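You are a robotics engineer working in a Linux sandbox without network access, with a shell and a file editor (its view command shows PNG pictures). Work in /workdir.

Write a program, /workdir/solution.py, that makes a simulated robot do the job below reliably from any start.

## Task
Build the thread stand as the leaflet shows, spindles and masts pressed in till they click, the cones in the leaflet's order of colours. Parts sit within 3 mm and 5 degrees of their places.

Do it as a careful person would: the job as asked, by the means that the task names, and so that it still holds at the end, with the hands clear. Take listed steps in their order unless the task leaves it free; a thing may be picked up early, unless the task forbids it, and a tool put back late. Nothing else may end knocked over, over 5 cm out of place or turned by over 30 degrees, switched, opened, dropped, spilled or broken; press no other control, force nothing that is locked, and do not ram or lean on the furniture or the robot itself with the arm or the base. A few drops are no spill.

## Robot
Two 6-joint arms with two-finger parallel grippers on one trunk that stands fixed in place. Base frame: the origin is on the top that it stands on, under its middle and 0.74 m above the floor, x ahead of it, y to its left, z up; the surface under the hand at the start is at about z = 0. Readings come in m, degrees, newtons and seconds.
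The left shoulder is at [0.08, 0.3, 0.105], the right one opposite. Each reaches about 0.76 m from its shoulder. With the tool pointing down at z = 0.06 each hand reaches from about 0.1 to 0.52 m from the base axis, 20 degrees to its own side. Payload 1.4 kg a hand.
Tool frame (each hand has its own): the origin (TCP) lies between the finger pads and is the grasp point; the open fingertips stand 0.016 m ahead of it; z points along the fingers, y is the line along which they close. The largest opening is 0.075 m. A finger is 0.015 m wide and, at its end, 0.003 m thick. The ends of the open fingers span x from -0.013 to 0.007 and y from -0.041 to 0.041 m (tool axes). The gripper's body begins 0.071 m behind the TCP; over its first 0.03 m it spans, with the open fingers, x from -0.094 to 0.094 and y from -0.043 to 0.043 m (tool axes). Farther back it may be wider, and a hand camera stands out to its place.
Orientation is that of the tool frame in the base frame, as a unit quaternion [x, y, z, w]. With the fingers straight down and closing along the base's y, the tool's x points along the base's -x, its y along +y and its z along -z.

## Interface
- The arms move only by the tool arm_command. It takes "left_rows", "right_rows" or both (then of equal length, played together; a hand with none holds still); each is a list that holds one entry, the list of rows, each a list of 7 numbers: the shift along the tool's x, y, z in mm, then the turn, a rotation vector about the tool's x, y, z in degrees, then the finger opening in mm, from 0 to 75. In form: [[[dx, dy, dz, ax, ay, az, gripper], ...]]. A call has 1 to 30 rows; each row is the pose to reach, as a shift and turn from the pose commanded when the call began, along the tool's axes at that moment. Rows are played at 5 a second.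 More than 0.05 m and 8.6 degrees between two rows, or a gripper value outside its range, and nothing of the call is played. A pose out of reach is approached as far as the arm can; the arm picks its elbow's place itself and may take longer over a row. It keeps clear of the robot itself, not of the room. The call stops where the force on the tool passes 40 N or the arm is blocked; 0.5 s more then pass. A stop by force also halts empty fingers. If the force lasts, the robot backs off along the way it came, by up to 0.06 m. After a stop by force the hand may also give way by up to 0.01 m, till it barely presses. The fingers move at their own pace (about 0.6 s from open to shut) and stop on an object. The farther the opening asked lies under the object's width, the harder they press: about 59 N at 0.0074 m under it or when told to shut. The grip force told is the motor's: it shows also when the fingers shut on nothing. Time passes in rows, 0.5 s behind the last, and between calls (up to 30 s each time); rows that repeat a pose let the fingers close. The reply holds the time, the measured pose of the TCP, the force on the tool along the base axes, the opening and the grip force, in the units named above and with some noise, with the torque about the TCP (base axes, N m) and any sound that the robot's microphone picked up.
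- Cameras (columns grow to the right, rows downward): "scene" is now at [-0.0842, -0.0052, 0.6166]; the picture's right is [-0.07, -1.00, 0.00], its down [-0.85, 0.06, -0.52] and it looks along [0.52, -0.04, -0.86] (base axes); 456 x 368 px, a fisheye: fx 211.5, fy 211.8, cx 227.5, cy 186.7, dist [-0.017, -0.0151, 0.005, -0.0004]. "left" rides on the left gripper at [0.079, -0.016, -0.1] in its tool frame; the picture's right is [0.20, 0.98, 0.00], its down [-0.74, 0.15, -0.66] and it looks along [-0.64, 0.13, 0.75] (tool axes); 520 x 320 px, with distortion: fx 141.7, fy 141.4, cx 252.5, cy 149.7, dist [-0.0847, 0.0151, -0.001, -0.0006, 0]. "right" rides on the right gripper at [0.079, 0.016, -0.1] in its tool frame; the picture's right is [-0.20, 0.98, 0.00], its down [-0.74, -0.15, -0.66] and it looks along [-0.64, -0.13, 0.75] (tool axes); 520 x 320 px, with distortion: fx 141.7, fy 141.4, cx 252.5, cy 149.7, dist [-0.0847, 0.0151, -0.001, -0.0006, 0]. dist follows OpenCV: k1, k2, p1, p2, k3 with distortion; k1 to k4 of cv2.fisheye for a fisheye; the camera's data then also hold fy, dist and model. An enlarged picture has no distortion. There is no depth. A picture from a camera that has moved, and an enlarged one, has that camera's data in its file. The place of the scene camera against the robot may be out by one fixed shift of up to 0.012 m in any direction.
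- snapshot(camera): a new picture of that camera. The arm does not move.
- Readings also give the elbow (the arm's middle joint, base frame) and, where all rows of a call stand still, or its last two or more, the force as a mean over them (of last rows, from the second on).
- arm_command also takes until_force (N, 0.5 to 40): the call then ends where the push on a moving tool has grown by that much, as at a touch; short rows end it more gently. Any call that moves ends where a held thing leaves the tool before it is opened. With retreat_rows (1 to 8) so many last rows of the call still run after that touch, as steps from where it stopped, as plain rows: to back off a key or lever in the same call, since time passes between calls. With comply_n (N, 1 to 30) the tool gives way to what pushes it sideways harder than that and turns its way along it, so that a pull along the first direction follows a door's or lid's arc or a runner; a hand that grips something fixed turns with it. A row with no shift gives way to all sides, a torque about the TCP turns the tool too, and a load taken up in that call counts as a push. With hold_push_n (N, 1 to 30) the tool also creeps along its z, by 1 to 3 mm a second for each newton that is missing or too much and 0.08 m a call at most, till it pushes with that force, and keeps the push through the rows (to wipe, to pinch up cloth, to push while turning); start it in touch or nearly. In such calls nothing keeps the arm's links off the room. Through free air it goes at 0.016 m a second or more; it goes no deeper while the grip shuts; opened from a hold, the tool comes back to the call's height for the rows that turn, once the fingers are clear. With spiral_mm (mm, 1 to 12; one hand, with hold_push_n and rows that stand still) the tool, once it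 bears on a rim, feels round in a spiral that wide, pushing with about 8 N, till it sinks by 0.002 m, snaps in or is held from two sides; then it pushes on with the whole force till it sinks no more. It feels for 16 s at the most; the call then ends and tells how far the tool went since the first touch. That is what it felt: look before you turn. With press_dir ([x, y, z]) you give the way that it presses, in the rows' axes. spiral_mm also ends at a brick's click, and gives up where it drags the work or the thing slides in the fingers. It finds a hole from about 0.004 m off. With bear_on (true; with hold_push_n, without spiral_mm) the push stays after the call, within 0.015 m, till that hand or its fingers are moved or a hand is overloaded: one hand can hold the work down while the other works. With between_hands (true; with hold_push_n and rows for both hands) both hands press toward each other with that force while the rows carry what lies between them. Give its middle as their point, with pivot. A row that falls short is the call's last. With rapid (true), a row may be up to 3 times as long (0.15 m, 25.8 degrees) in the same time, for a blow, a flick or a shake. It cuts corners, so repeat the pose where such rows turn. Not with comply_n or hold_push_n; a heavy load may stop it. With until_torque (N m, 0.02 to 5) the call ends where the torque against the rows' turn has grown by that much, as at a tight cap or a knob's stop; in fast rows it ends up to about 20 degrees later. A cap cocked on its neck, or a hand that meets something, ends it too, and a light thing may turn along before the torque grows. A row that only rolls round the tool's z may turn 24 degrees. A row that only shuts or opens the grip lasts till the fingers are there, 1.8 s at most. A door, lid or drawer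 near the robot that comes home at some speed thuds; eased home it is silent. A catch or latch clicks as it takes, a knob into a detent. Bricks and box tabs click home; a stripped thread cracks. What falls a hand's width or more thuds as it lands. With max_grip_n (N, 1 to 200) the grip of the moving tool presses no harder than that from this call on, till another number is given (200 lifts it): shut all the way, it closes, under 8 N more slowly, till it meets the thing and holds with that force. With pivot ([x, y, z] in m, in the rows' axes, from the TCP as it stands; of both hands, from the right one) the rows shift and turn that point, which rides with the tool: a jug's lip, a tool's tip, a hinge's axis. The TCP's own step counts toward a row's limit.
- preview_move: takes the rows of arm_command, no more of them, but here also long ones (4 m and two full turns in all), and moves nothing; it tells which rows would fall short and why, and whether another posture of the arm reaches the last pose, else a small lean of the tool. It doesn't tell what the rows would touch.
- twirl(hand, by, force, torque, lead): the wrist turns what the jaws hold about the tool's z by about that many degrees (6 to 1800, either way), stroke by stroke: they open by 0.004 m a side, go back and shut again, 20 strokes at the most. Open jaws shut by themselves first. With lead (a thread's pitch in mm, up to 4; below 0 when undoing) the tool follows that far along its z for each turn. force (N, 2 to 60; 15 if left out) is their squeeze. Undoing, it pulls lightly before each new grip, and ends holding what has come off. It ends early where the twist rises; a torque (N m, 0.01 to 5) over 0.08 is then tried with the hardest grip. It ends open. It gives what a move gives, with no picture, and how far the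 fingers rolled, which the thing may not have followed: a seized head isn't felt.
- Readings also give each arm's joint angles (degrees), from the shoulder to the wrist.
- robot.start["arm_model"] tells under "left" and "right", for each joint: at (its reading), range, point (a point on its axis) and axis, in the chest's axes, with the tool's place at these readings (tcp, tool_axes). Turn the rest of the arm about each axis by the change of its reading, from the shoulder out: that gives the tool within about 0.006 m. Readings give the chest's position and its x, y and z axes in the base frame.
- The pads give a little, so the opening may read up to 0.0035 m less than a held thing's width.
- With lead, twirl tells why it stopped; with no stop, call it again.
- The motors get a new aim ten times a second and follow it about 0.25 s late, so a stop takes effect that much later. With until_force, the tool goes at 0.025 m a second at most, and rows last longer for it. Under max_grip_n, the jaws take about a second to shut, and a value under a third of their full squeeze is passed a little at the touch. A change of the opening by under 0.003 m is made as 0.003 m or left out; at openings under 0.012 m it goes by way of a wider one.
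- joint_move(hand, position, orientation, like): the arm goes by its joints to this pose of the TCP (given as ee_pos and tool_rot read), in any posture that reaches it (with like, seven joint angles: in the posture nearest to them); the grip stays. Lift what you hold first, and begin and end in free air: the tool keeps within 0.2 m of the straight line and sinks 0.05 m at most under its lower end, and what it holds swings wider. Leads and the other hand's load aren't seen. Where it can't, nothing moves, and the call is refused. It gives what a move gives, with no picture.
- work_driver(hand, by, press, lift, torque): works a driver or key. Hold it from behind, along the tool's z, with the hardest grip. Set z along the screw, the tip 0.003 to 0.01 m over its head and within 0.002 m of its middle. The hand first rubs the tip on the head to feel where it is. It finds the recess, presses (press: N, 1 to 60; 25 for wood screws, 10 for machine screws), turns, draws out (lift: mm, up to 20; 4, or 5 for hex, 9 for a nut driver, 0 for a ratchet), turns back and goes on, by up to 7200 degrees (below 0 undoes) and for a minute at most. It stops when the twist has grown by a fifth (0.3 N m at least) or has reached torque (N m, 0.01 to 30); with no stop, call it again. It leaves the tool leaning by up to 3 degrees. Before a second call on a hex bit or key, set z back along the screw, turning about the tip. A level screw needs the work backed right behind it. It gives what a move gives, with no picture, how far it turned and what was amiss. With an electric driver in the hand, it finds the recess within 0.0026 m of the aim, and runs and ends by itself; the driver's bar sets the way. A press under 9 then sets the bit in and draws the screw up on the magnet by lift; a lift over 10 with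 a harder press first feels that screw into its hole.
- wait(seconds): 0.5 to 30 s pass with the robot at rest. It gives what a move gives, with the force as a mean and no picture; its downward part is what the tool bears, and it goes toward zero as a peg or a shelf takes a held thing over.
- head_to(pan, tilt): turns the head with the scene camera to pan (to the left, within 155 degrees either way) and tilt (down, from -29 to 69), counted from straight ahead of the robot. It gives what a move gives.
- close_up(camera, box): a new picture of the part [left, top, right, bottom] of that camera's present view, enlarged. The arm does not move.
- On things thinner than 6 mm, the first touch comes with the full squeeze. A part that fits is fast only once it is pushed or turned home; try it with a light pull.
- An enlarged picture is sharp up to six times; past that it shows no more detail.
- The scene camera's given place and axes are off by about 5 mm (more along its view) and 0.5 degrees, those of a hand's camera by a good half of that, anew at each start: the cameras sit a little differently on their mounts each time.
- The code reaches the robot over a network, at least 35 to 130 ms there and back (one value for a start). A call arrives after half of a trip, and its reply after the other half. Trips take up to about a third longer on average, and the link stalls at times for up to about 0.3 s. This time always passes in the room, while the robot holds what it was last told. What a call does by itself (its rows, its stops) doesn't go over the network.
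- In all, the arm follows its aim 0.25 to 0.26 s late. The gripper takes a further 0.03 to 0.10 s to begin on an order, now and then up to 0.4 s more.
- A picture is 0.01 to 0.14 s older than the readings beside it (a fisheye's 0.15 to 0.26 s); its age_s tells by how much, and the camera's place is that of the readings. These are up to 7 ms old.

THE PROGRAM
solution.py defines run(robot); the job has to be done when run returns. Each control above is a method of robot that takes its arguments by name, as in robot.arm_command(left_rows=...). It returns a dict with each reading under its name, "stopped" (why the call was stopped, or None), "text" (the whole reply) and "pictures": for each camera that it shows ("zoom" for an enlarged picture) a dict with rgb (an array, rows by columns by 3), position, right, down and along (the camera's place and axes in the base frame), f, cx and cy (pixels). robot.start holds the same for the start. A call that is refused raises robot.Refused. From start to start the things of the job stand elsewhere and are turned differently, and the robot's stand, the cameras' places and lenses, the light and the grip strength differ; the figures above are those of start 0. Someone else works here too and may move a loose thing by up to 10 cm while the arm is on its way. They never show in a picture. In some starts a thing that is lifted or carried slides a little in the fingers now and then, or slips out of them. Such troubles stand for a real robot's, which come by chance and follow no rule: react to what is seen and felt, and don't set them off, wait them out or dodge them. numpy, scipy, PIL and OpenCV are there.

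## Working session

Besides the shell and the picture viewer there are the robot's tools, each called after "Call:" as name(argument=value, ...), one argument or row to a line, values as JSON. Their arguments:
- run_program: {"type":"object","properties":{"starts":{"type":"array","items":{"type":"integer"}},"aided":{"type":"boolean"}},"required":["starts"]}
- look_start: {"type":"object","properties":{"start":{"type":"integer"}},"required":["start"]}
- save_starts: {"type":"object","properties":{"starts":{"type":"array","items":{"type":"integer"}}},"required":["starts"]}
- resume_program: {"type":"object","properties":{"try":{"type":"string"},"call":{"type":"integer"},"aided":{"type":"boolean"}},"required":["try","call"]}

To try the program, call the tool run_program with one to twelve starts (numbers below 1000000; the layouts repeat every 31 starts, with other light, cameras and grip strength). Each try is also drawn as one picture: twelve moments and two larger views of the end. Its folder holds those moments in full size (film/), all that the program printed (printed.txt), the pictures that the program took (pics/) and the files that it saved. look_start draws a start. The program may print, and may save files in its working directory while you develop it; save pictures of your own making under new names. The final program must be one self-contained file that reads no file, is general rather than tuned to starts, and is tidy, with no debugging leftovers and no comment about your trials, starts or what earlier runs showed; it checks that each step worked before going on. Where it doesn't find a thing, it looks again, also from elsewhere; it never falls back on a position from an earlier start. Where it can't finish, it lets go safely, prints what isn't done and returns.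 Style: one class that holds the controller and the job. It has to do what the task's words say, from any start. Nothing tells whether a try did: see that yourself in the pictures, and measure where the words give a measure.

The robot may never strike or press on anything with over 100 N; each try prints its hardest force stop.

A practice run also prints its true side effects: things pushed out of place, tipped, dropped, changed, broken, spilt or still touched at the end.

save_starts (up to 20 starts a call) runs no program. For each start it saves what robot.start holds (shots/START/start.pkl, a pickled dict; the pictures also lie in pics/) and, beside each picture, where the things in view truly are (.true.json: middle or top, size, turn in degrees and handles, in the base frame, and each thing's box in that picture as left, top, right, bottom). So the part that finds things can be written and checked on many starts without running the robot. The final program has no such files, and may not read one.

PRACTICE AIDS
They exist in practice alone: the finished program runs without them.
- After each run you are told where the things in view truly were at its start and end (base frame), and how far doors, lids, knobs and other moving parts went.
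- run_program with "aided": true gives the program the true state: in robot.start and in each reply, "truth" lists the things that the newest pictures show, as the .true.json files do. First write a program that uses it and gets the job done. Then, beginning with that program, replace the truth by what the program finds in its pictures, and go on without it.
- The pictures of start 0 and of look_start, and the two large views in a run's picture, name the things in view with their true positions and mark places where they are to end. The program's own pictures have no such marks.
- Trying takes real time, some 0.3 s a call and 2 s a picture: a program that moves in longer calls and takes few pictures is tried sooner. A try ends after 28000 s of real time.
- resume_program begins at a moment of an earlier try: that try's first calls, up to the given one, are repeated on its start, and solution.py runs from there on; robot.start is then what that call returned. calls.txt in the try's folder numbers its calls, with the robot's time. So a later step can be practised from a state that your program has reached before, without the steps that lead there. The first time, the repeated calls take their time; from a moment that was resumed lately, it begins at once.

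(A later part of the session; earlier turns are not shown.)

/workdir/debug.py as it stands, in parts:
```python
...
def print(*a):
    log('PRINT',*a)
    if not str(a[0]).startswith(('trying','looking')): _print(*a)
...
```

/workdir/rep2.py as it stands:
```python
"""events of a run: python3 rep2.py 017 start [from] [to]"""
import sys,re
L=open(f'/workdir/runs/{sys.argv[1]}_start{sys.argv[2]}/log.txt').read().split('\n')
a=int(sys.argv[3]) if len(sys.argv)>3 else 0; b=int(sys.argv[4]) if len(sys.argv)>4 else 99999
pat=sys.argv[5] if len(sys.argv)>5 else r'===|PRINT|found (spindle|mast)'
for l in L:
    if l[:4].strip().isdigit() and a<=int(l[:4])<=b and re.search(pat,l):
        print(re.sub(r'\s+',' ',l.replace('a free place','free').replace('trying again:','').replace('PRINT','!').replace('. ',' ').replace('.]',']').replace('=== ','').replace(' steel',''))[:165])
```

Call:
run_program(
  starts=[62,63,64,66,68,72,73,74,76,79,80,81],
  aided=true,
)

```text
start 62: the program ran to its end; ended at 1623 s after 1315 calls; force stops 0; side effects: none; picture: runs/018_start62/film.png
truly, at the start (base frame, m): stand base middle [0.362, -0.108, 0.018], turned -90.0 degrees; cone holder middle [0.479, 0.061, 0.031], turned 14.0 degrees; machine cone middle [0.205, 0.073, 0.054], turned 69.0 degrees; cone holder middle [0.483, -0.034, 0.031], turned 0.0 degrees; machine cone middle [0.354, 0.225, 0.054], turned 32.0 degrees; cone holder middle [0.177, -0.208, 0.028], turned -135.0 degrees; machine cone middle [0.208, 0.205, 0.054], turned 154.0 degrees; cone holder middle [0.496, -0.106, 0.031], turned 115.0 degrees; machine cone middle [0.338, 0.127, 0.054], turned 150.0 degrees; cone holder middle [0.468, -0.217, 0.031], turned -156.0 degrees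; machine cone middle [0.461, 0.208, 0.054], turned 71.0 degrees; guide bar middle [0.285, -0.067, 0.017], turned -90.0 degrees; spindle middle [0.248, -0.358, 0.071], turned 0.0 degrees; spindle middle [0.29, -0.358, 0.071], turned 0.0 degrees; spindle middle [0.332, -0.358, 0.071], turned 0.0 degrees; mast middle [0.458, -0.358, 0.104], turned 0.0 degrees
truly, at the end (base frame, m): stand base middle [0.362, -0.108, 0.018], turned -90.0 degrees; cone holder middle [0.371, 0.009, 0.055], turned -47.0 degrees; machine cone middle [0.371, 0.01, 0.082], turned 59.0 degrees; cone holder middle [0.371, -0.049, 0.055], turned 10.0 degrees; machine cone middle [0.372, -0.048, 0.082], turned -26.0 degrees; cone holder middle [0.371, -0.224, 0.055], turned -111.0 degrees; machine cone middle [0.37, -0.108, 0.082], turned 142.0 degrees; cone holder middle [0.371, -0.108, 0.055], turned 146.0 degrees; machine cone middle [0.371, -0.166, 0.082], turned 151.0 degrees; cone holder middle [0.371, -0.166, 0.055], turned -175.0 degrees; machine cone middle [0.371, -0.225, 0.082], turned 71.0 degrees; guide bar middle [0.372, -0.109, 0.17], turned 90.0 degrees; mast middle [0.371, 0.047, 0.098], turned 62.0 degrees; mast middle [0.372, -0.263, 0.098], turned 50.0 degrees; pink banded cone middle [0.065, 0.605, 0.048], turned 0.0 degrees; orange banded cone middle [0.065, 0.527, 0.048], turned 70.0 degrees
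the stand is built

start 63: the program ran to its end; ended at 1223 s after 974 calls; force stops 0; side effects: none; picture: runs/018_start63/film.png
truly, at the start (base frame, m): stand base middle [0.359, -0.103, 0.018], turned -90.0 degrees; cone holder middle [0.178, -0.055, 0.029], turned -167.0 degrees; machine cone middle [0.461, -0.018, 0.054], turned -134.0 degrees; cone holder middle [0.522, 0.152, 0.031], turned 133.0 degrees; machine cone middle [0.463, 0.229, 0.054], turned 151.0 degrees; cone holder middle [0.48, -0.103, 0.031], turned 0.0 degrees; machine cone middle [0.121, 0.082, 0.019], turned -100.0 degrees; cone holder middle [0.53, -0.423, 0.031], turned 108.0 degrees; machine cone middle [0.233, 0.231, 0.054], turned -10.0 degrees; cone holder middle [0.365, -0.429, 0.031], turned -158.0 degrees; machine cone middle [0.38, 0.176, 0.054], turned 114.0 degrees; guide bar middle [0.245, -0.103, 0.024], turned -90.0 degrees; spindle middle [0.244, -0.353, 0.071], turned 0.0 degrees; spindle middle [0.286, -0.353, 0.071], turned 0.0 degrees; spindle middle [0.328, -0.353, 0.071], turned 0.0 degrees; spindle middle [0.37, -0.353, 0.071], turned 0.0 degrees
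truly, at the end (base frame, m): stand base middle [0.359, -0.103, 0.018], turned -90.0 degrees; cone holder middle [0.368, -0.103, 0.055], turned -167.0 degrees; machine cone middle [0.369, 0.015, 0.082], turned -164.0 degrees; cone holder middle [0.369, 0.014, 0.055], turned 42.0 degrees; machine cone middle [0.368, -0.044, 0.082], turned 81.0 degrees; cone holder middle [0.368, -0.044, 0.055], turned 19.0 degrees; machine cone middle [0.368, -0.103, 0.082], turned 107.0 degrees; cone holder middle [0.368, -0.162, 0.055], turned 179.0 degrees; machine cone middle [0.368, -0.162, 0.082], turned -30.0 degrees; cone holder middle [0.368, -0.219, 0.055], turned -93.0 degrees; machine cone middle [0.368, -0.219, 0.082], turned 104.0 degrees; guide bar middle [0.37, -0.103, 0.17], turned -90.0 degrees; mast middle [0.369, 0.051, 0.098], turned 81.0 degrees; mast middle [0.369, -0.259, 0.098], turned 50.0 degrees; pink banded cone middle [0.065, 0.605, 0.048], turned 0.0 degrees; orange banded cone middle [0.065, 0.527, 0.048], turned 70.0 degrees
the stand is built

start 64: the program ran to its end; ended at 2945 s after 2400 calls; force stops 0; side effects: none; picture: runs/018_start64/film.png
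truly, at the start (base frame, m): stand base middle [0.35, -0.106, 0.018], turned -90.0 degrees; cone holder middle [0.468, 0.103, 0.031], turned -18.0 degrees; machine cone middle [0.477, 0.202, 0.054], turned -5.0 degrees; cone holder middle [0.474, 0.038, 0.031], turned -167.0 degrees; machine cone middle [0.235, 0.21, 0.054], turned -122.0 degrees; cone holder middle [0.471, -0.105, 0.031], turned 0.0 degrees; machine cone middle [0.197, 0.133, 0.054], turned -8.0 degrees; cone holder middle [0.47, -0.032, 0.031], turned 174.0 degrees; machine cone middle [0.314, 0.124, 0.054], turned -95.0 degrees; cone holder middle [0.414, -0.446, 0.031], turned -75.0 degrees; machine cone middle [0.381, 0.189, 0.054], turned 112.0 degrees; guide bar middle [0.203, -0.078, 0.017], turned 112.0 degrees; spindle middle [0.236, -0.357, 0.071], turned 0.0 degrees; spindle middle [0.278, -0.357, 0.071], turned 0.0 degrees; spindle middle [0.32, -0.356, 0.071], turned 0.0 degrees; spindle middle [0.362, -0.356, 0.071], turned 0.0 degrees
truly, at the end (base frame, m): stand base middle [0.35, -0.106, 0.018], turned -90.0 degrees; cone holder middle [0.358, 0.01, 0.055], turned -67.0 degrees; machine cone middle [0.358, 0.011, 0.082], turned -65.0 degrees; cone holder middle [0.359, -0.049, 0.055], turned 142.0 degrees; machine cone middle [0.359, -0.049, 0.082], turned -132.0 degrees; cone holder middle [0.359, -0.222, 0.055], turned 127.0 degrees; machine cone middle [0.36, -0.105, 0.082], turned -20.0 degrees; cone holder middle [0.36, -0.106, 0.055], turned -175.0 degrees; machine cone middle [0.359, -0.163, 0.082], turned -84.0 degrees; cone holder middle [0.359, -0.164, 0.055], turned 23.0 degrees; machine cone middle [0.359, -0.221, 0.082], turned 100.0 degrees; guide bar middle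 [0.201, -0.078, 0.017], turned 111.0 degrees; mast middle [0.419, -0.127, 0.068], turned 68.0 degrees; mast middle [0.358, 0.05, 0.098], turned 91.0 degrees; thread stand board middle [0.456, -0.106, 0.003], turned -90.0 degrees; spindle block middle [0.362, -0.356, 0.021], turned -90.0 degrees
CRASH ution.py", line 2181, in g
    if NC[0]==CAP: raise RuntimeError('call cap')
                   ^^^^^^^^^^^^^^^^^^^^^^^^^^^^^^
RuntimeError: call cap

start 66: the program ran to its end; ended at 668 s after 656 calls; force stops 0; side effects: none; picture: runs/018_start66/film.png
truly, at the start (base frame, m): stand base middle [0.358, -0.1, 0.018], turned -90.0 degrees; cone holder middle [0.458, 0.062, 0.031], turned 177.0 degrees; machine cone middle [0.476, 0.233, 0.054], turned 156.0 degrees; cone holder middle [0.48, -0.027, 0.031], turned 0.0 degrees; machine cone middle [0.295, 0.212, 0.054], turned 50.0 degrees; cone holder middle [0.459, -0.239, 0.031], turned 42.0 degrees; machine cone middle [0.114, 0.092, 0.019], turned 92.0 degrees; cone holder middle [0.457, -0.115, 0.031], turned 150.0 degrees; machine cone middle [0.218, 0.208, 0.054], turned -173.0 degrees; cone holder middle [0.566, -0.399, 0.031], turned -44.0 degrees; machine cone middle [0.385, 0.247, 0.054], turned -37.0 degrees; guide bar middle [0.177, -0.17, 0.006], turned 90.0 degrees; spindle middle [0.244, -0.35, 0.071], turned 0.0 degrees; spindle middle [0.286, -0.35, 0.071], turned 0.0 degrees; spindle middle [0.328, -0.35, 0.071], turned 0.0 degrees; spindle middle [0.37, -0.35, 0.071], turned 0.0 degrees
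truly, at the end (base frame, m): stand base middle [0.358, -0.1, 0.018], turned -90.0 degrees; cone holder middle [0.458, 0.062, 0.031], turned 177.0 degrees; machine cone middle [0.476, 0.233, 0.054], turned 156.0 degrees; cone holder middle [0.48, -0.027, 0.031], turned 0.0 degrees; machine cone middle [0.295, 0.212, 0.054], turned 50.0 degrees; cone holder middle [0.459, -0.239, 0.031], turned 42.0 degrees; machine cone middle [0.114, 0.092, 0.019], turned 92.0 degrees; cone holder middle [0.457, -0.115, 0.031], turned 150.0 degrees; machine cone middle [0.218, 0.208, 0.054], turned -173.0 degrees; machine cone middle [0.385, 0.247, 0.054], turned -37.0 degrees; guide bar middle [0.177, -0.17, 0.006], turned 90.0 degrees; spindle middle [0.368, 0.016, 0.065], turned 130.0 degrees; spindle middle [0.368, -0.042, 0.065], turned 69.0 degrees; spindle middle [0.368, -0.1, 0.065], turned 60.0 degrees; spindle middle [0.369, -0.158, 0.065], turned 52.0 degrees; mast middle [0.454, -0.35, 0.104], turned 0.0 degrees
not done: spindle 5, holder 1, holder 2, holder 3, holder 4, holder 5, cone 1, cone 2, cone 3, cone 4, cone 5, mast 1, mast 2, the guide bar

start 68: the program ran to its end; ended at 1128 s after 982 calls; force stops 0; side effects: none; picture: runs/018_start68/film.png
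truly, at the start (base frame, m): stand base middle [0.358, -0.1, 0.018], turned -90.0 degrees; cone holder middle [0.483, 0.213, 0.031], turned -133.0 degrees; machine cone middle [0.494, 0.088, 0.054], turned -1.0 degrees; cone holder middle [0.461, -0.037, 0.031], turned 141.0 degrees; machine cone middle [0.255, 0.33, 0.019], turned 2.0 degrees; cone holder middle [0.467, -0.175, 0.031], turned 47.0 degrees; machine cone middle [0.295, 0.159, 0.054], turned 76.0 degrees; cone holder middle [0.574, -0.41, 0.031], turned 121.0 degrees; machine cone middle [0.113, 0.088, 0.019], turned 101.0 degrees; cone holder middle [0.479, -0.271, 0.031], turned 85.0 degrees; machine cone middle [0.41, 0.149, 0.054], turned 11.0 degrees; guide bar middle [0.185, -0.121, 0.012], turned -76.0 degrees; spindle middle [0.244, -0.35, 0.071], turned 0.0 degrees; spindle middle [0.286, -0.35, 0.071], turned 0.0 degrees; spindle middle [0.328, -0.35, 0.071], turned 0.0 degrees; spindle middle [0.37, -0.35, 0.071], turned 0.0 degrees
truly, at the end (base frame, m): stand base middle [0.359, -0.1, 0.018], turned -90.0 degrees; cone holder middle [0.367, -0.043, 0.055], turned 165.0 degrees; machine cone middle [0.369, 0.017, 0.082], turned -40.0 degrees; cone holder middle [0.368, 0.017, 0.055], turned 143.0 degrees; machine cone middle [0.367, -0.042, 0.082], turned 130.0 degrees; cone holder middle [0.368, -0.1, 0.055], turned 76.0 degrees; machine cone middle [0.368, -0.1, 0.082], turned 76.0 degrees; cone holder middle [0.369, -0.216, 0.055], turned 162.0 degrees; machine cone middle [0.113, 0.088, 0.019], turned 101.0 degrees; cone holder middle [0.368, -0.158, 0.055], turned 164.0 degrees; machine cone middle [0.369, -0.217, 0.082], turned 0.0 degrees; guide bar middle [0.185, -0.121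, 0.011], turned -76.0 degrees; spindle middle [0.368, -0.158, 0.065], turned 60.0 degrees; mast middle [0.454, -0.35, 0.104], turned 0.0 degrees; mast middle [0.496, -0.35, 0.104], turned 0.0 degrees; pink banded cone middle [0.065, 0.605, 0.048], turned 0.0 degrees
not done: spindle 2, holder 2, cone 2, cone 4, mast 1, mast 2, the guide bar

start 72: the program ran to its end; ended at 1363 s after 1167 calls; force stops 0; side effects: none; picture: runs/018_start72/film.png
truly, at the start (base frame, m): stand base middle [0.358, -0.1, 0.018], turned -90.0 degrees; cone holder middle [0.48, 0.046, 0.031], turned 0.0 degrees; machine cone middle [0.128, 0.161, 0.019], turned 90.0 degrees; cone holder middle [0.47, -0.216, 0.031], turned 34.0 degrees; machine cone middle [0.423, 0.222, 0.054], turned -117.0 degrees; cone holder middle [0.478, -0.066, 0.031], turned -17.0 degrees; machine cone middle [0.226, 0.132, 0.054], turned 166.0 degrees; cone holder middle [0.445, -0.416, 0.031], turned 179.0 degrees; machine cone middle [0.335, 0.135, 0.054], turned 150.0 degrees; cone holder middle [0.57, -0.373, 0.031], turned 95.0 degrees; machine cone middle [0.501, 0.166, 0.054], turned -113.0 degrees; guide bar middle [0.245, -0.1, 0.024], turned -90.0 degrees; spindle middle [0.244, -0.35, 0.071], turned 0.0 degrees; spindle middle [0.286, -0.35, 0.071], turned 0.0 degrees; spindle middle [0.328, -0.35, 0.071], turned 0.0 degrees; mast middle [0.452, -0.344, 0.104], turned -1.0 degrees
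truly, at the end (base frame, m): stand base middle [0.358, -0.1, 0.018], turned -90.0 degrees; cone holder middle [0.369, 0.016, 0.055], turned -66.0 degrees; machine cone middle [0.369, 0.017, 0.082], turned -162.0 degrees; cone holder middle [0.368, -0.099, 0.055], turned 83.0 degrees; machine cone middle [0.369, -0.041, 0.082], turned -177.0 degrees; cone holder middle [0.368, -0.042, 0.055], turned 4.0 degrees; machine cone middle [0.368, -0.099, 0.082], turned 176.0 degrees; cone holder middle [0.368, -0.158, 0.055], turned -51.0 degrees; machine cone middle [0.369, -0.158, 0.082], turned 150.0 degrees; cone holder middle [0.368, -0.216, 0.055], turned 116.0 degrees; machine cone middle [0.367, -0.216, 0.082], turned -103.0 degrees; guide bar middle [0.245, -0.1, 0.024], turned -90.0 degrees; mast middle [0.367, 0.055, 0.098], turned 90.0 degrees; mast middle [0.413, -0.282, 0.09], turned 33.0 degrees; pink banded cone middle [0.065, 0.605, 0.048], turned 0.0 degrees; orange banded cone middle [0.065, 0.527, 0.048], turned 70.0 degrees
not done: mast 2, the guide bar

start 73: the program ran to its end; ended at 1155 s after 959 calls; force stops 0; side effects: none; picture: runs/018_start73/film.png
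truly, at the start (base frame, m): stand base middle [0.339, 0.1, 0.018], turned -87.0 degrees; cone holder middle [0.454, 0.251, 0.031], turned 3.0 degrees; machine cone middle [0.385, 0.337, 0.054], turned 3.0 degrees; cone holder middle [0.464, 0.192, 0.031], turned -167.0 degrees; machine cone middle [0.319, 0.334, 0.054], turned -73.0 degrees; cone holder middle [0.442, 0.046, 0.031], turned 82.0 degrees; machine cone middle [0.195, 0.359, 0.054], turned -109.0 degrees; cone holder middle [0.446, -0.026, 0.031], turned 130.0 degrees; machine cone middle [0.46, 0.393, 0.054], turned 57.0 degrees; cone holder middle [0.551, -0.217, 0.031], turned -101.0 degrees; machine cone middle [0.34, 0.442, 0.054], turned 172.0 degrees; guide bar middle [0.161, 0.088, 0.017], turned -118.0 degrees; spindle middle [0.278, -0.153, 0.071], turned 3.0 degrees; spindle middle [0.32, -0.151, 0.071], turned 3.0 degrees; spindle middle [0.362, -0.15, 0.071], turned 3.0 degrees; spindle middle [0.404, -0.148, 0.071], turned 3.0 degrees
truly, at the end (base frame, m): stand base middle [0.339, 0.1, 0.018], turned -87.0 degrees; cone holder middle [0.353, -0.015, 0.055], turned -145.0 degrees; machine cone middle [0.341, 0.216, 0.082], turned -54.0 degrees; cone holder middle [0.342, 0.216, 0.055], turned 157.0 degrees; machine cone middle [0.344, 0.158, 0.082], turned -140.0 degrees; cone holder middle [0.345, 0.158, 0.055], turned 65.0 degrees; machine cone middle [0.347, 0.1, 0.082], turned 133.0 degrees; cone holder middle [0.348, 0.1, 0.055], turned 117.0 degrees; machine cone middle [0.35, 0.043, 0.082], turned -20.0 degrees; cone holder middle [0.351, 0.042, 0.055], turned -59.0 degrees; machine cone middle [0.353, -0.015, 0.082], turned 76.0 degrees; guide bar middle [0.349, 0.098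, 0.17], turned -88.0 degrees; mast middle [0.342, 0.254, 0.098], turned 3.0 degrees; mast middle [0.356, -0.056, 0.098], turned 73.0 degrees; orange banded cone middle [0.065, 0.727, 0.048], turned 70.0 degrees; pink banded cone middle [0.065, 0.805, 0.048], turned 0.0 degrees
the stand is built

start 74: the program ran to its end; ended at 2113 s after 2400 calls; force stops 0; side effects: stand mast0 is still touched; picture: runs/018_start74/film.png
truly, at the start (base frame, m): stand base middle [0.358, -0.15, 0.018], turned -90.0 degrees; cone holder middle [0.485, 0.034, 0.031], turned 145.0 degrees; machine cone middle [0.263, 0.173, 0.054], turned 127.0 degrees; cone holder middle [0.48, -0.077, 0.031], turned 0.0 degrees; machine cone middle [0.35, 0.198, 0.054], turned -129.0 degrees; cone holder middle [0.467, -0.153, 0.031], turned -14.0 degrees; machine cone middle [0.255, 0.085, 0.054], turned 100.0 degrees; cone holder middle [0.578, -0.406, 0.031], turned 87.0 degrees; machine cone middle [0.413, 0.12, 0.054], turned -82.0 degrees; cone holder middle [0.464, -0.317, 0.031], turned -112.0 degrees; machine cone middle [0.492, 0.16, 0.054], turned -163.0 degrees; guide bar middle [0.185, -0.099, 0.011], turned 96.0 degrees; spindle middle [0.244, -0.4, 0.071], turned 0.0 degrees; spindle middle [0.286, -0.4, 0.071], turned 0.0 degrees; spindle middle [0.328, -0.4, 0.071], turned 0.0 degrees; mast middle [0.454, -0.4, 0.104], turned 0.0 degrees
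truly, at the end (base frame, m): stand base middle [0.358, -0.151, 0.018], turned -90.0 degrees; cone holder middle [0.368, -0.036, 0.055], turned 104.0 degrees; machine cone middle [0.368, -0.037, 0.082], turned 148.0 degrees; cone holder middle [0.368, -0.15, 0.055], turned 17.0 degrees; machine cone middle [0.367, -0.092, 0.082], turned -173.0 degrees; cone holder middle [0.368, -0.092, 0.055], turned 11.0 degrees; machine cone middle [0.367, -0.15, 0.082], turned 92.0 degrees; machine cone middle [0.366, -0.208, 0.082], turned -66.0 degrees; machine cone middle [0.367, -0.267, 0.082], turned -155.0 degrees; guide bar middle [0.184, -0.1, 0.011], turned 96.0 degrees; mast middle [0.37, 0.004, 0.122], turned 75.0 degrees; spindle block middle [0.461, -0.019, 0.033], turned 22.0 degrees; thread stand board middle [0.465, -0.151, 0.003], turned -90.0 degrees; bar rest middle [0.245, -0.151, 0.012], turned -90.0 degrees; knurled nut middle [0.255, -0.7, 0.085], turned -90.0 degrees; leaflet middle [0.633, -0.15, 0.139], turned -90.0 degrees
CRASH ution.py", line 2181, in g
    if NC[0]==CAP: raise RuntimeError('call cap')
                   ^^^^^^^^^^^^^^^^^^^^^^^^^^^^^^
RuntimeError: call cap

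start 76: the program ran to its end; ended at 519 s after 497 calls; force stops 0; side effects: none; picture: runs/018_start76/film.png
truly, at the start (base frame, m): stand base middle [0.339, -0.106, 0.018], turned -88.0 degrees; cone holder middle [0.481, 0.166, 0.031], turned 155.0 degrees; machine cone middle [0.47, -0.104, 0.054], turned -69.0 degrees; cone holder middle [0.26, 0.212, 0.031], turned 2.0 degrees; machine cone middle [0.084, 0.102, 0.019], turned 91.0 degrees; cone holder middle [0.44, 0.048, 0.031], turned -177.0 degrees; machine cone middle [0.191, 0.228, 0.054], turned -91.0 degrees; cone holder middle [0.508, -0.435, 0.031], turned -109.0 degrees; machine cone middle [0.274, 0.123, 0.054], turned 46.0 degrees; cone holder middle [0.401, -0.424, 0.031], turned 175.0 degrees; machine cone middle [0.34, 0.313, 0.019], turned 167.0 degrees; guide bar middle [0.223, -0.122, 0.024], turned -90.0 degrees; spindle middle [0.232, -0.359, 0.071], turned 2.0 degrees; spindle middle [0.274, -0.358, 0.071], turned 2.0 degrees; spindle middle [0.316, -0.357, 0.071], turned 2.0 degrees; spindle middle [0.358, -0.356, 0.071], turned 2.0 degrees
truly, at the end (base frame, m): stand base middle [0.339, -0.106, 0.018], turned -88.0 degrees; cone holder middle [0.481, 0.166, 0.031], turned 155.0 degrees; machine cone middle [0.47, -0.104, 0.054], turned -69.0 degrees; cone holder middle [0.26, 0.212, 0.031], turned 2.0 degrees; machine cone middle [0.084, 0.102, 0.019], turned 91.0 degrees; cone holder middle [0.44, 0.048, 0.031], turned -177.0 degrees; machine cone middle [0.191, 0.228, 0.054], turned -91.0 degrees; cone holder middle [0.508, -0.435, 0.031], turned -109.0 degrees; machine cone middle [0.274, 0.123, 0.054], turned 46.0 degrees; cone holder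 middle [0.401, -0.424, 0.031], turned 175.0 degrees; machine cone middle [0.34, 0.313, 0.019], turned 167.0 degrees; guide bar middle [0.223, -0.122, 0.024], turned -90.0 degrees; spindle middle [0.345, 0.01, 0.065], turned 132.0 degrees; spindle middle [0.347, -0.048, 0.065], turned 71.0 degrees; spindle middle [0.349, -0.106, 0.065], turned 62.0 degrees; spindle middle [0.35, -0.164, 0.065], turned 63.0 degrees
not done: spindle 5, holder 1, holder 2, holder 3, holder 4, holder 5, cone 1, cone 2, cone 3, cone 4, cone 5, mast 1, mast 2, the guide bar

start 79: the program ran to its end; ended at 1320 s after 968 calls; force stops 0; side effects: none; picture: runs/018_start79/film.png
truly, at the start (base frame, m): stand base middle [0.358, -0.1, 0.018], turned -90.0 degrees; cone holder middle [0.328, 0.117, 0.031], turned -83.0 degrees; machine cone middle [0.462, 0.139, 0.054], turned 162.0 degrees; cone holder middle [0.449, -0.022, 0.031], turned -92.0 degrees; machine cone middle [0.282, 0.228, 0.054], turned -12.0 degrees; cone holder middle [0.476, 0.057, 0.031], turned -90.0 degrees; machine cone middle [0.113, 0.093, 0.019], turned 97.0 degrees; cone holder middle [0.48, -0.173, 0.031], turned 0.0 degrees; machine cone middle [0.47, 0.242, 0.054], turned 10.0 degrees; cone holder middle [0.302, -0.445, 0.031], turned -33.0 degrees; machine cone middle [0.385, 0.238, 0.054], turned 5.0 degrees; guide bar middle [0.2, -0.125, 0.017], turned 74.0 degrees; spindle middle [0.244, -0.354, 0.07], turned 0.0 degrees; spindle middle [0.286, -0.354, 0.07], turned 0.0 degrees; spindle middle [0.328, -0.354, 0.07], turned 0.0 degrees; spindle middle [0.37, -0.354, 0.07], turned 0.0 degrees
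truly, at the end (base frame, m): stand base middle [0.358, -0.1, 0.018], turned -90.0 degrees; cone holder middle [0.368, -0.041, 0.055], turned -64.0 degrees; machine cone middle [0.368, 0.017, 0.082], turned 111.0 degrees; cone holder middle [0.368, -0.216, 0.055], turned -42.0 degrees; machine cone middle [0.369, -0.041, 0.082], turned -82.0 degrees; cone holder middle [0.368, 0.017, 0.055], turned -140.0 degrees; machine cone middle [0.369, -0.1, 0.082], turned -179.0 degrees; cone holder middle [0.368, -0.1, 0.055], turned 40.0 degrees; machine cone middle [0.367, -0.159, 0.082], turned -49.0 degrees; cone holder middle [0.368, -0.159, 0.055], turned 57.0 degrees; machine cone middle [0.369, -0.216, 0.082], turned -5.0 degrees; guide bar middle [0.369, -0.101, 0.171], turned 90.0 degrees; mast middle [0.368, 0.055, 0.098], turned 115.0 degrees; mast middle [0.369, -0.256, 0.099], turned 61.0 degrees; pink banded cone middle [0.065, 0.605, 0.048], turned 0.0 degrees; orange banded cone middle [0.065, 0.527, 0.048], turned 70.0 degrees
the stand is built

start 80: the program ran to its end; ended at 3041 s after 2300 calls; force stops 0; side effects: none; picture: runs/018_start80/film.png
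truly, at the start (base frame, m): stand base middle [0.358, -0.1, 0.018], turned -90.0 degrees; cone holder middle [0.448, 0.139, 0.031], turned 154.0 degrees; machine cone middle [0.529, 0.148, 0.054], turned -177.0 degrees; cone holder middle [0.48, -0.027, 0.031], turned 0.0 degrees; machine cone middle [0.119, 0.161, 0.019], turned 83.0 degrees; cone holder middle [0.48, -0.1, 0.031], turned 0.0 degrees; machine cone middle [0.45, 0.056, 0.054], turned 90.0 degrees; cone holder middle [0.498, -0.418, 0.031], turned 10.0 degrees; machine cone middle [0.351, 0.226, 0.054], turned 174.0 degrees; cone holder middle [0.478, -0.188, 0.031], turned -147.0 degrees; machine cone middle [0.12, 0.115, 0.019], turned -78.0 degrees; guide bar middle [0.245, -0.1, 0.024], turned -90.0 degrees; spindle middle [0.244, -0.35, 0.071], turned 0.0 degrees; spindle middle [0.286, -0.35, 0.071], turned 0.0 degrees; spindle middle [0.328, -0.35, 0.071], turned 0.0 degrees; spindle middle [0.37, -0.35, 0.071], turned 0.0 degrees
truly, at the end (base frame, m): stand base middle [0.327, -0.194, 0.018], turned -103.0 degrees; cone holder middle [0.311, -0.309, 0.055], turned 79.0 degrees; machine cone middle [0.361, -0.083, 0.082], turned 131.0 degrees; cone holder middle [0.362, -0.084, 0.055], turned 18.0 degrees; machine cone middle [0.349, -0.14, 0.082], turned -146.0 degrees; cone holder middle [0.337, -0.197, 0.055], turned 28.0 degrees; machine cone middle [0.337, -0.197, 0.082], turned 66.0 degrees; cone holder middle [0.324, -0.253, 0.055], turned -31.0 degrees; machine cone middle [0.325, -0.254, 0.082], turned 162.0 degrees; cone holder middle [0.349, -0.14, 0.055], turned -109.0 degrees; machine cone middle [0.312, -0.309, 0.082], turned -93.0 degrees; guide bar middle [0.337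, -0.198, 0.17], turned -103.0 degrees; mast middle [0.371, -0.045, 0.099], turned 70.0 degrees; mast middle [0.303, -0.348, 0.098], turned 48.0 degrees; pink banded cone middle [0.065, 0.605, 0.048], turned 0.0 degrees; orange banded cone middle [0.065, 0.527, 0.048], turned 70.0 degrees
the stand is built

start 81: the program ran to its end; ended at 515 s after 610 calls; force stops 0; side effects: none; picture: runs/018_start81/film.png
truly, at the start (base frame, m): stand base middle [0.352, -0.138, 0.018], turned -92.0 degrees; cone holder middle [0.477, 0.004, 0.031], turned -2.0 degrees; machine cone middle [0.414, 0.095, 0.054], turned -2.0 degrees; cone holder middle [0.481, 0.079, 0.031], turned 135.0 degrees; machine cone middle [0.273, 0.105, 0.054], turned -100.0 degrees; cone holder middle [0.48, -0.077, 0.031], turned -34.0 degrees; machine cone middle [0.469, 0.166, 0.054], turned -89.0 degrees; cone holder middle [0.448, -0.165, 0.031], turned -88.0 degrees; machine cone middle [0.198, 0.096, 0.054], turned -9.0 degrees; cone holder middle [0.449, -0.293, 0.031], turned -164.0 degrees; machine cone middle [0.158, 0.258, 0.019], turned -154.0 degrees; guide bar middle [0.192, -0.155, 0.012], turned -86.0 degrees; spindle middle [0.231, -0.385, 0.071], turned -2.0 degrees; spindle middle [0.273, -0.386, 0.071], turned -2.0 degrees; mast middle [0.437, -0.388, 0.104], turned -1.0 degrees; mast middle [0.483, -0.392, 0.104], turned -2.0 degrees
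truly, at the end (base frame, m): stand base middle [0.352, -0.138, 0.018], turned -92.0 degrees; cone holder middle [0.477, 0.004, 0.031], turned -2.0 degrees; machine cone middle [0.414, 0.095, 0.054], turned -2.0 degrees; cone holder middle [0.481, 0.079, 0.031], turned 135.0 degrees; machine cone middle [0.273, 0.105, 0.054], turned -100.0 degrees; cone holder middle [0.48, -0.077, 0.031], turned -34.0 degrees; machine cone middle [0.469, 0.166, 0.054], turned -89.0 degrees; cone holder middle [0.448, -0.165, 0.031], turned -88.0 degrees; machine cone middle [0.198, 0.096, 0.054], turned -9.0 degrees; cone holder middle [0.449, -0.293, 0.031], turned -164.0 degrees; machine cone middle [0.158, 0.258, 0.019], turned -154.0 degrees; guide bar middle [0.192, -0.155, 0.012], turned -86.0 degrees; spindle middle [0.364, -0.023, 0.065], turned 138.0 degrees; spindle middle [0.363, -0.081, 0.065], turned 69.0 degrees; spindle middle [0.361, -0.139, 0.065], turned 51.0 degrees; spindle middle [0.36, -0.196, 0.065], turned 54.0 degrees
not done: spindle 5, holder 1, holder 2, holder 3, holder 4, holder 5, cone 1, cone 2, cone 3, cone 4, cone 5, mast 1, mast 2, the guide bar
```

```bash
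cd /workdir; for s in 66 76 81; do echo "--- $s"; python3 rep2.py 018 $s 0 9999 'PRINT|found (spindle|mast)|lean (4[5-9]|[5-9][0-9]|1[0-9][0-9]) grip|thud' | head -22; grep END runs/018_start$s/log.txt | tr '|' '\n' | grep -E 'spindle|mast' | tr '\n' ' '; echo; done
```

```text
--- 66
 161 ! FORCED DROP spindle p[ 341 -337 166] hd 5 tilt 16
 162 ! the held thing left the tool (forced)
 483 ! looking again: there is no way to take a spindle
 568 ! looking again: there is no way to take a spindle
 653 ! looking again: there is no way to take a spindle
 655 ! not done: spindle 5, holder 1, holder 2, holder 3, holder 4, holder 5, cone 1, cone 2, cone 3, cone 4, cone 5, mast 1, mast 2, the guide bar
 spindle [ 1. 116. 35.] 0   spindle [ 1. 58. 35.] 0   spindle [ -24. -235. 57.] 0   spindle [ 1. 0. 35.] 0   spindle [ 2. -58. 35.] 1 
--- 76
 241 ! FORCED DROP spindle p[ 410 -333 123] hd 8 tilt 44
 242 ! the held thing left the tool (forced)
 328 ! looking again: there is no way to take a spindle
 411 ! looking again: there is no way to take a spindle
 494 ! looking again: there is no way to take a spindle
 496 ! not done: spindle 5, holder 1, holder 2, holder 3, holder 4, holder 5, cone 1, cone 2, cone 3, cone 4, cone 5, mast 1, mast 2, the guide bar
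 spindle [ 1. 116. 35.] 0   spindle [ 1. 58. 35.] 0   spindle [ 1. -0. 35.] 0   spindle [ 0. -58. 35.] 1 
--- 81
 117 ! FORCED DROP spindle p[ 281 -382 164] hd -4 tilt 16
 118 ! the held thing left the tool (forced)
 146 found spindle [ 235 -318.8 17.6] lean 80 match 0.56 seen 0.00 TE [-10.2 6.6 8.6] 90 8s
 364 ! spindle 4 does not go in
 557 ! looking again: there is no way to take a spindle
 582 found spindle [ 235.8 -318.7 17.5] lean 80 match 0.57 seen 0.00 TE [-10.4 6.7 8.5] 90 8s
 582 ! looking again: there is no way to take a spindle
 607 found spindle [ 235.5 -318.7 17.5] lean 80 match 0.57 seen 0.00 TE [-10.7 6.6 8.5] 90 8s
 607 ! looking again: there is no way to take a spindle
 609 ! not done: spindle 5, holder 1, holder 2, holder 3, holder 4, holder 5, cone 1, cone 2, cone 3, cone 4, cone 5, mast 1, mast 2, the guide bar
 spindle [ -1. 115. 35.] 0   spindle [-117. -196. -21.] 90   spindle [ 0. 57. 35.] 0   spindle [ 0. -1. 35.] 0 
```

```bash
cd /workdir && ls runs/018_start66/film | head -20; cat mont.py | head -20; python3 - <<'E'
from mont import mont
import glob
fs=[sorted(glob.glob(f'runs/018_start{s}/pics/*scene.png'))[-1] for s in (66,76,81)]
print(fs)
import cv2,numpy as np
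ims=[cv2.resize(cv2.imread(f)[60:300,130:456],None,fx=2,fy=2,interpolation=cv2.INTER_CUBIC) for f in fs]
ims.append(ims[0]*0)
cv2.imwrite('view/m.png',np.vstack([np.hstack(ims[:2]),np.hstack(ims[2:])]))
E
```

```text
00_0s.png
01_32s.png
02_56s.png
03_95s.png
04_121s.png
05_170s.png
06_214s.png
07_298s.png
08_373s.png
09_515s.png
10_603s.png
11_668s.png
import sys, cv2, numpy as np
def mont(files, out, cols=2, scale=1.0, label=True):
    ims=[cv2.imread(f) if isinstance(f,str) else f for f in files]
    ims=[cv2.resize(i,None,fx=scale,fy=scale,interpolation=cv2.INTER_CUBIC if scale>1 else cv2.INTER_AREA) for i in ims]
    h=max(i.shape[0] for i in ims); w=max(i.shape[1] for i in ims)
    rows=(len(ims)+cols-1)//cols
    M=np.zeros((rows*h,cols*w,3),np.uint8)
    for k,i in enumerate(ims):
        r,c=divmod(k,cols)
        M[r*h:r*h+i.shape[0],c*w:c*w+i.shape[1]]=i
        if label and isinstance(files[k],str):
            cv2.putText(M,files[k].split('/')[-1][:-4],(c*w+3,r*h+12),cv2.FONT_HERSHEY_SIMPLEX,0.4,(0,255,255),1)
    cv2.imwrite(out,M)
if __name__=='__main__':
    mont(sys.argv[4:],sys.argv[1],int(sys.argv[2]),float(sys.argv[3]))
['runs/018_start66/pics/705_scene.png', 'runs/018_start76/pics/538_scene.png', 'runs/018_start81/pics/653_scene.png']
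```

View /workdir/view/m.png

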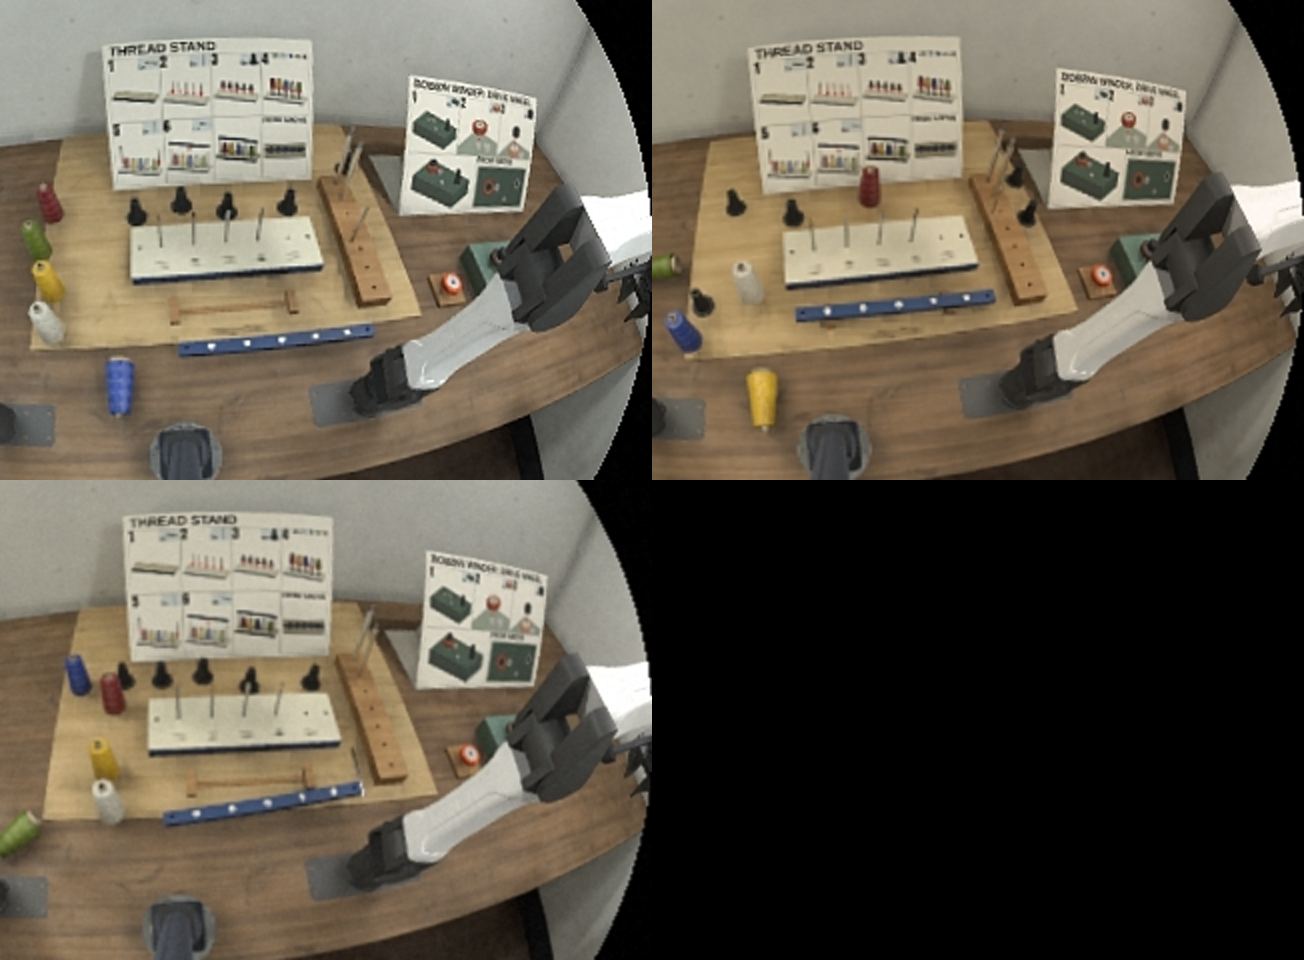

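```bash
cd /workdir && for s in 64 68 72; do echo "--- $s"; python3 rep2.py 018 $s 0 9999 'PRINT|found mast|lean (4[5-9]|[5-9][0-9]|1[0-9][0-9]) grip|thud|free' | cut -c1-150 | head -26; grep END runs/018_start$s/log.txt | tr '|' '\n' | grep -E 'spindle|mast' | tr '\n' ' '; echo; done
```

```text
--- 64
 310 ! FORCED DROP spindle p[ 391 -322 147] hd 11 tilt 24
 311 ! the held thing left the tool (forced)
 339 spindle -> spindle 5 0s cost 6.5 right [ 466 -264 9] lean 90 grip 65/73 | take 2.9 p[ 465 -241 25] hd -86 tilt 25 open 30 | put 1.3 p[ 336 -226 8
 349 ! the right arm stopped: stopped in row 5 (right hand): the held thing left the tool; the commanded pose is now the measured one
 379 spindle -> spindle 5 0s cost 7.3 right [ 472 -258 9] lean 90 grip 65/73 | take 3.8 p[ 469 -236 25] hd -84 tilt 25 open 30 | put 1.3 p[ 336 -226 8
 627 ! FORCED DROP holder p[ 363 -211 189] hd 49 tilt 16
 628 TEXT ['heard: thud'] w 0.05 0.0342
 628 ! the held thing left the tool (forced)
 635 holder black -> free 22s cost 22.7 right [ 464 -182 21] lean 104 grip 110/35 | take 1.6 p[ 476 -185 27] hd 46 tilt 10 open 45 | put 16.9 p[ 97 -9
 662 holder black -> free 15s cost 12.7 right [ 90 -106 16] lean 104 grip 80/24 | take 0.9 p[ 91 -105 26] hd -132 tilt 24 open 49 | put 9.2 p[ 85 -99 
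 704 ! looking again: there is no way to take a holder
 929 ! the right arm stopped: stopped in row 5 (right hand): the held thing left the tool; the commanded pose is now the measured one
 981 ! FORCED DROP mast p[ 442 -108 250] hd 41 tilt 37
 982 TEXT ['heard: thud'] w 0.0628 0.0216
 982 ! the held thing left the tool (forced)
1020 found mast [386.4 -52.2 35.9] lean 88 match 0.33 seen 0.00 3s
1021 mast -> free 7s cost 27.3 right [386 -52 36] lean 88 grip 110/74 | take 12.0 p[392 -61 51] hd 117 tilt 24 open 26 | put 10.1 p[298 158 27] hd 0 t
1026 ! a mast is not where it was
1088 found mast [ 430.5 -178.6 11.6] lean 90 match 0.70 seen 0.00 4s
1184 mast -> mast 2 0s cost 8.9 right [ 431 -179 12] lean 90 grip 90/135 | take 1.3 p[ 448 -131 25] hd 70 tilt 0 open 35 | put 4.2 p[ 342 -267 149] hd
1188 ! a mast is not where it was
1248 found mast [ 434.3 -166.8 11.5] lean 90 match 0.69 seen 0.00 2s
1250 mast -> mast 2 9s cost 10.0 right [ 434 -167 12] lean 90 grip 90/135 | take 2.4 p[ 451 -119 25] hd -21 tilt 8 open 26 | put 4.3 p[ 342 -267 149] 
1256 ! a mast is not where it was
1317 found mast [ 411.2 -237.9 11.5] lean 90 match 0.49 seen 0.00 4s
1319 mast -> mast 2 1s cost 7.9 right [ 411 -238 12] lean 90 grip 80/138 | take 2.8 p[ 426 -186 26] hd -106 tilt 10 open 26 | put 2.0 p[ 338 -264 152]
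 spindle [ -1. 116. 35.] 0   spindle [ 0. 58. 35.] 0   spindle [ 1. 0. 35.] 1   spindle [ 0. -58. 35.] 0 
--- 68
 573 cone yellow -> free 33s cost 13.2 left [253 320 19] lean 95 grip 80/59 | take 0.7 p[254 332 25] hd -93 tilt 15 open 61 | put 9.5 p[297 159 31] hd
 598 cone yellow -> cone 2 5s cost 5.6 left [289 150 26] lean 95 grip 60/72 | take 1.3 p[306 168 31] hd -134 tilt 35 open 59 | put 1.2 p[368 -45 106] 
 610 ! FORCED DROP cone p[375 -36 310] hd -87 tilt 62
 611 TEXT ['heard: thud'] w 0.0478 0.0629
 611 ! the held thing left the tool (forced)
 653 ! a holder is not where it was
 779 ! looking again: there is no way to take a spindle
 876 ! looking again: there is no way to take a spindle
 979 ! looking again: there is no way to take a spindle
 981 ! not done: spindle 2, holder 2, cone 2, cone 4, mast 1, mast 2, the guide bar
 spindle [ 0. 116. 35.] 0   spindle [-1. 57. 35.] 1   spindle [ 0. 0. 35.] 0   spindle [ 0. -58. 35.] 0 
--- 72
 248 ! FORCED DROP spindle p[ 359 -269 154] hd 29 tilt 9
 249 ! the held thing left the tool (forced)
 277 spindle -> spindle 3 14s cost 9.2 right [ 312 -241 33] lean 90 grip 60/91 | take 5.7 p[ 275 -223 49] hd -26 tilt 30 open 21 | put 0.8 p[ 349 -122
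 745 cone red -> free 22s cost 15.4 left [119 152 19] lean 95 grip 100/24 | take 0.5 p[143 152 21] hd -180 tilt 5 open 67 | put 8.9 p[300 147 27] hd 9
 768 cone red -> cone 1 0s cost 5.4 left [300 171 25] lean 96 grip 55/62 | take 1.9 p[300 186 30] hd -90 tilt 41 open 61 | put 0.9 p[357 12 97] hd -70
 917 ! FORCED DROP mast p[ 403 -292 196] hd 23 tilt 24
 918 ! the held thing left the tool (forced)
1002 ! looking again: there is no way to take a mast
1083 ! looking again: there is no way to take a mast
1164 ! looking again: there is no way to take a mast
1166 ! not done: mast 2, the guide bar
 spindle [ 1. 116. 35.] 0   spindle [ 1. 58. 35.] 0   spindle [ 1. 0. 35.] 0   mast [ 0. 155. 68.] 0 
```

```bash
cd /workdir && python3 - <<'E'
import glob
fs=[sorted(glob.glob(f'runs/018_start{s}/pics/*scene.png'),key=lambda f:int(f.split('/')[-1].split('_')[0]))[-1] for s in (64,68,72,74)]
import cv2,numpy as np
ims=[cv2.resize(cv2.imread(f)[70:290,90:390],None,fx=2,fy=2,interpolation=cv2.INTER_CUBIC) for f in fs]
cv2.imwrite('view/m.png',np.vstack([np.hstack(ims[:2]),np.hstack(ims[2:])]))
E
```

```text
(no output)
```

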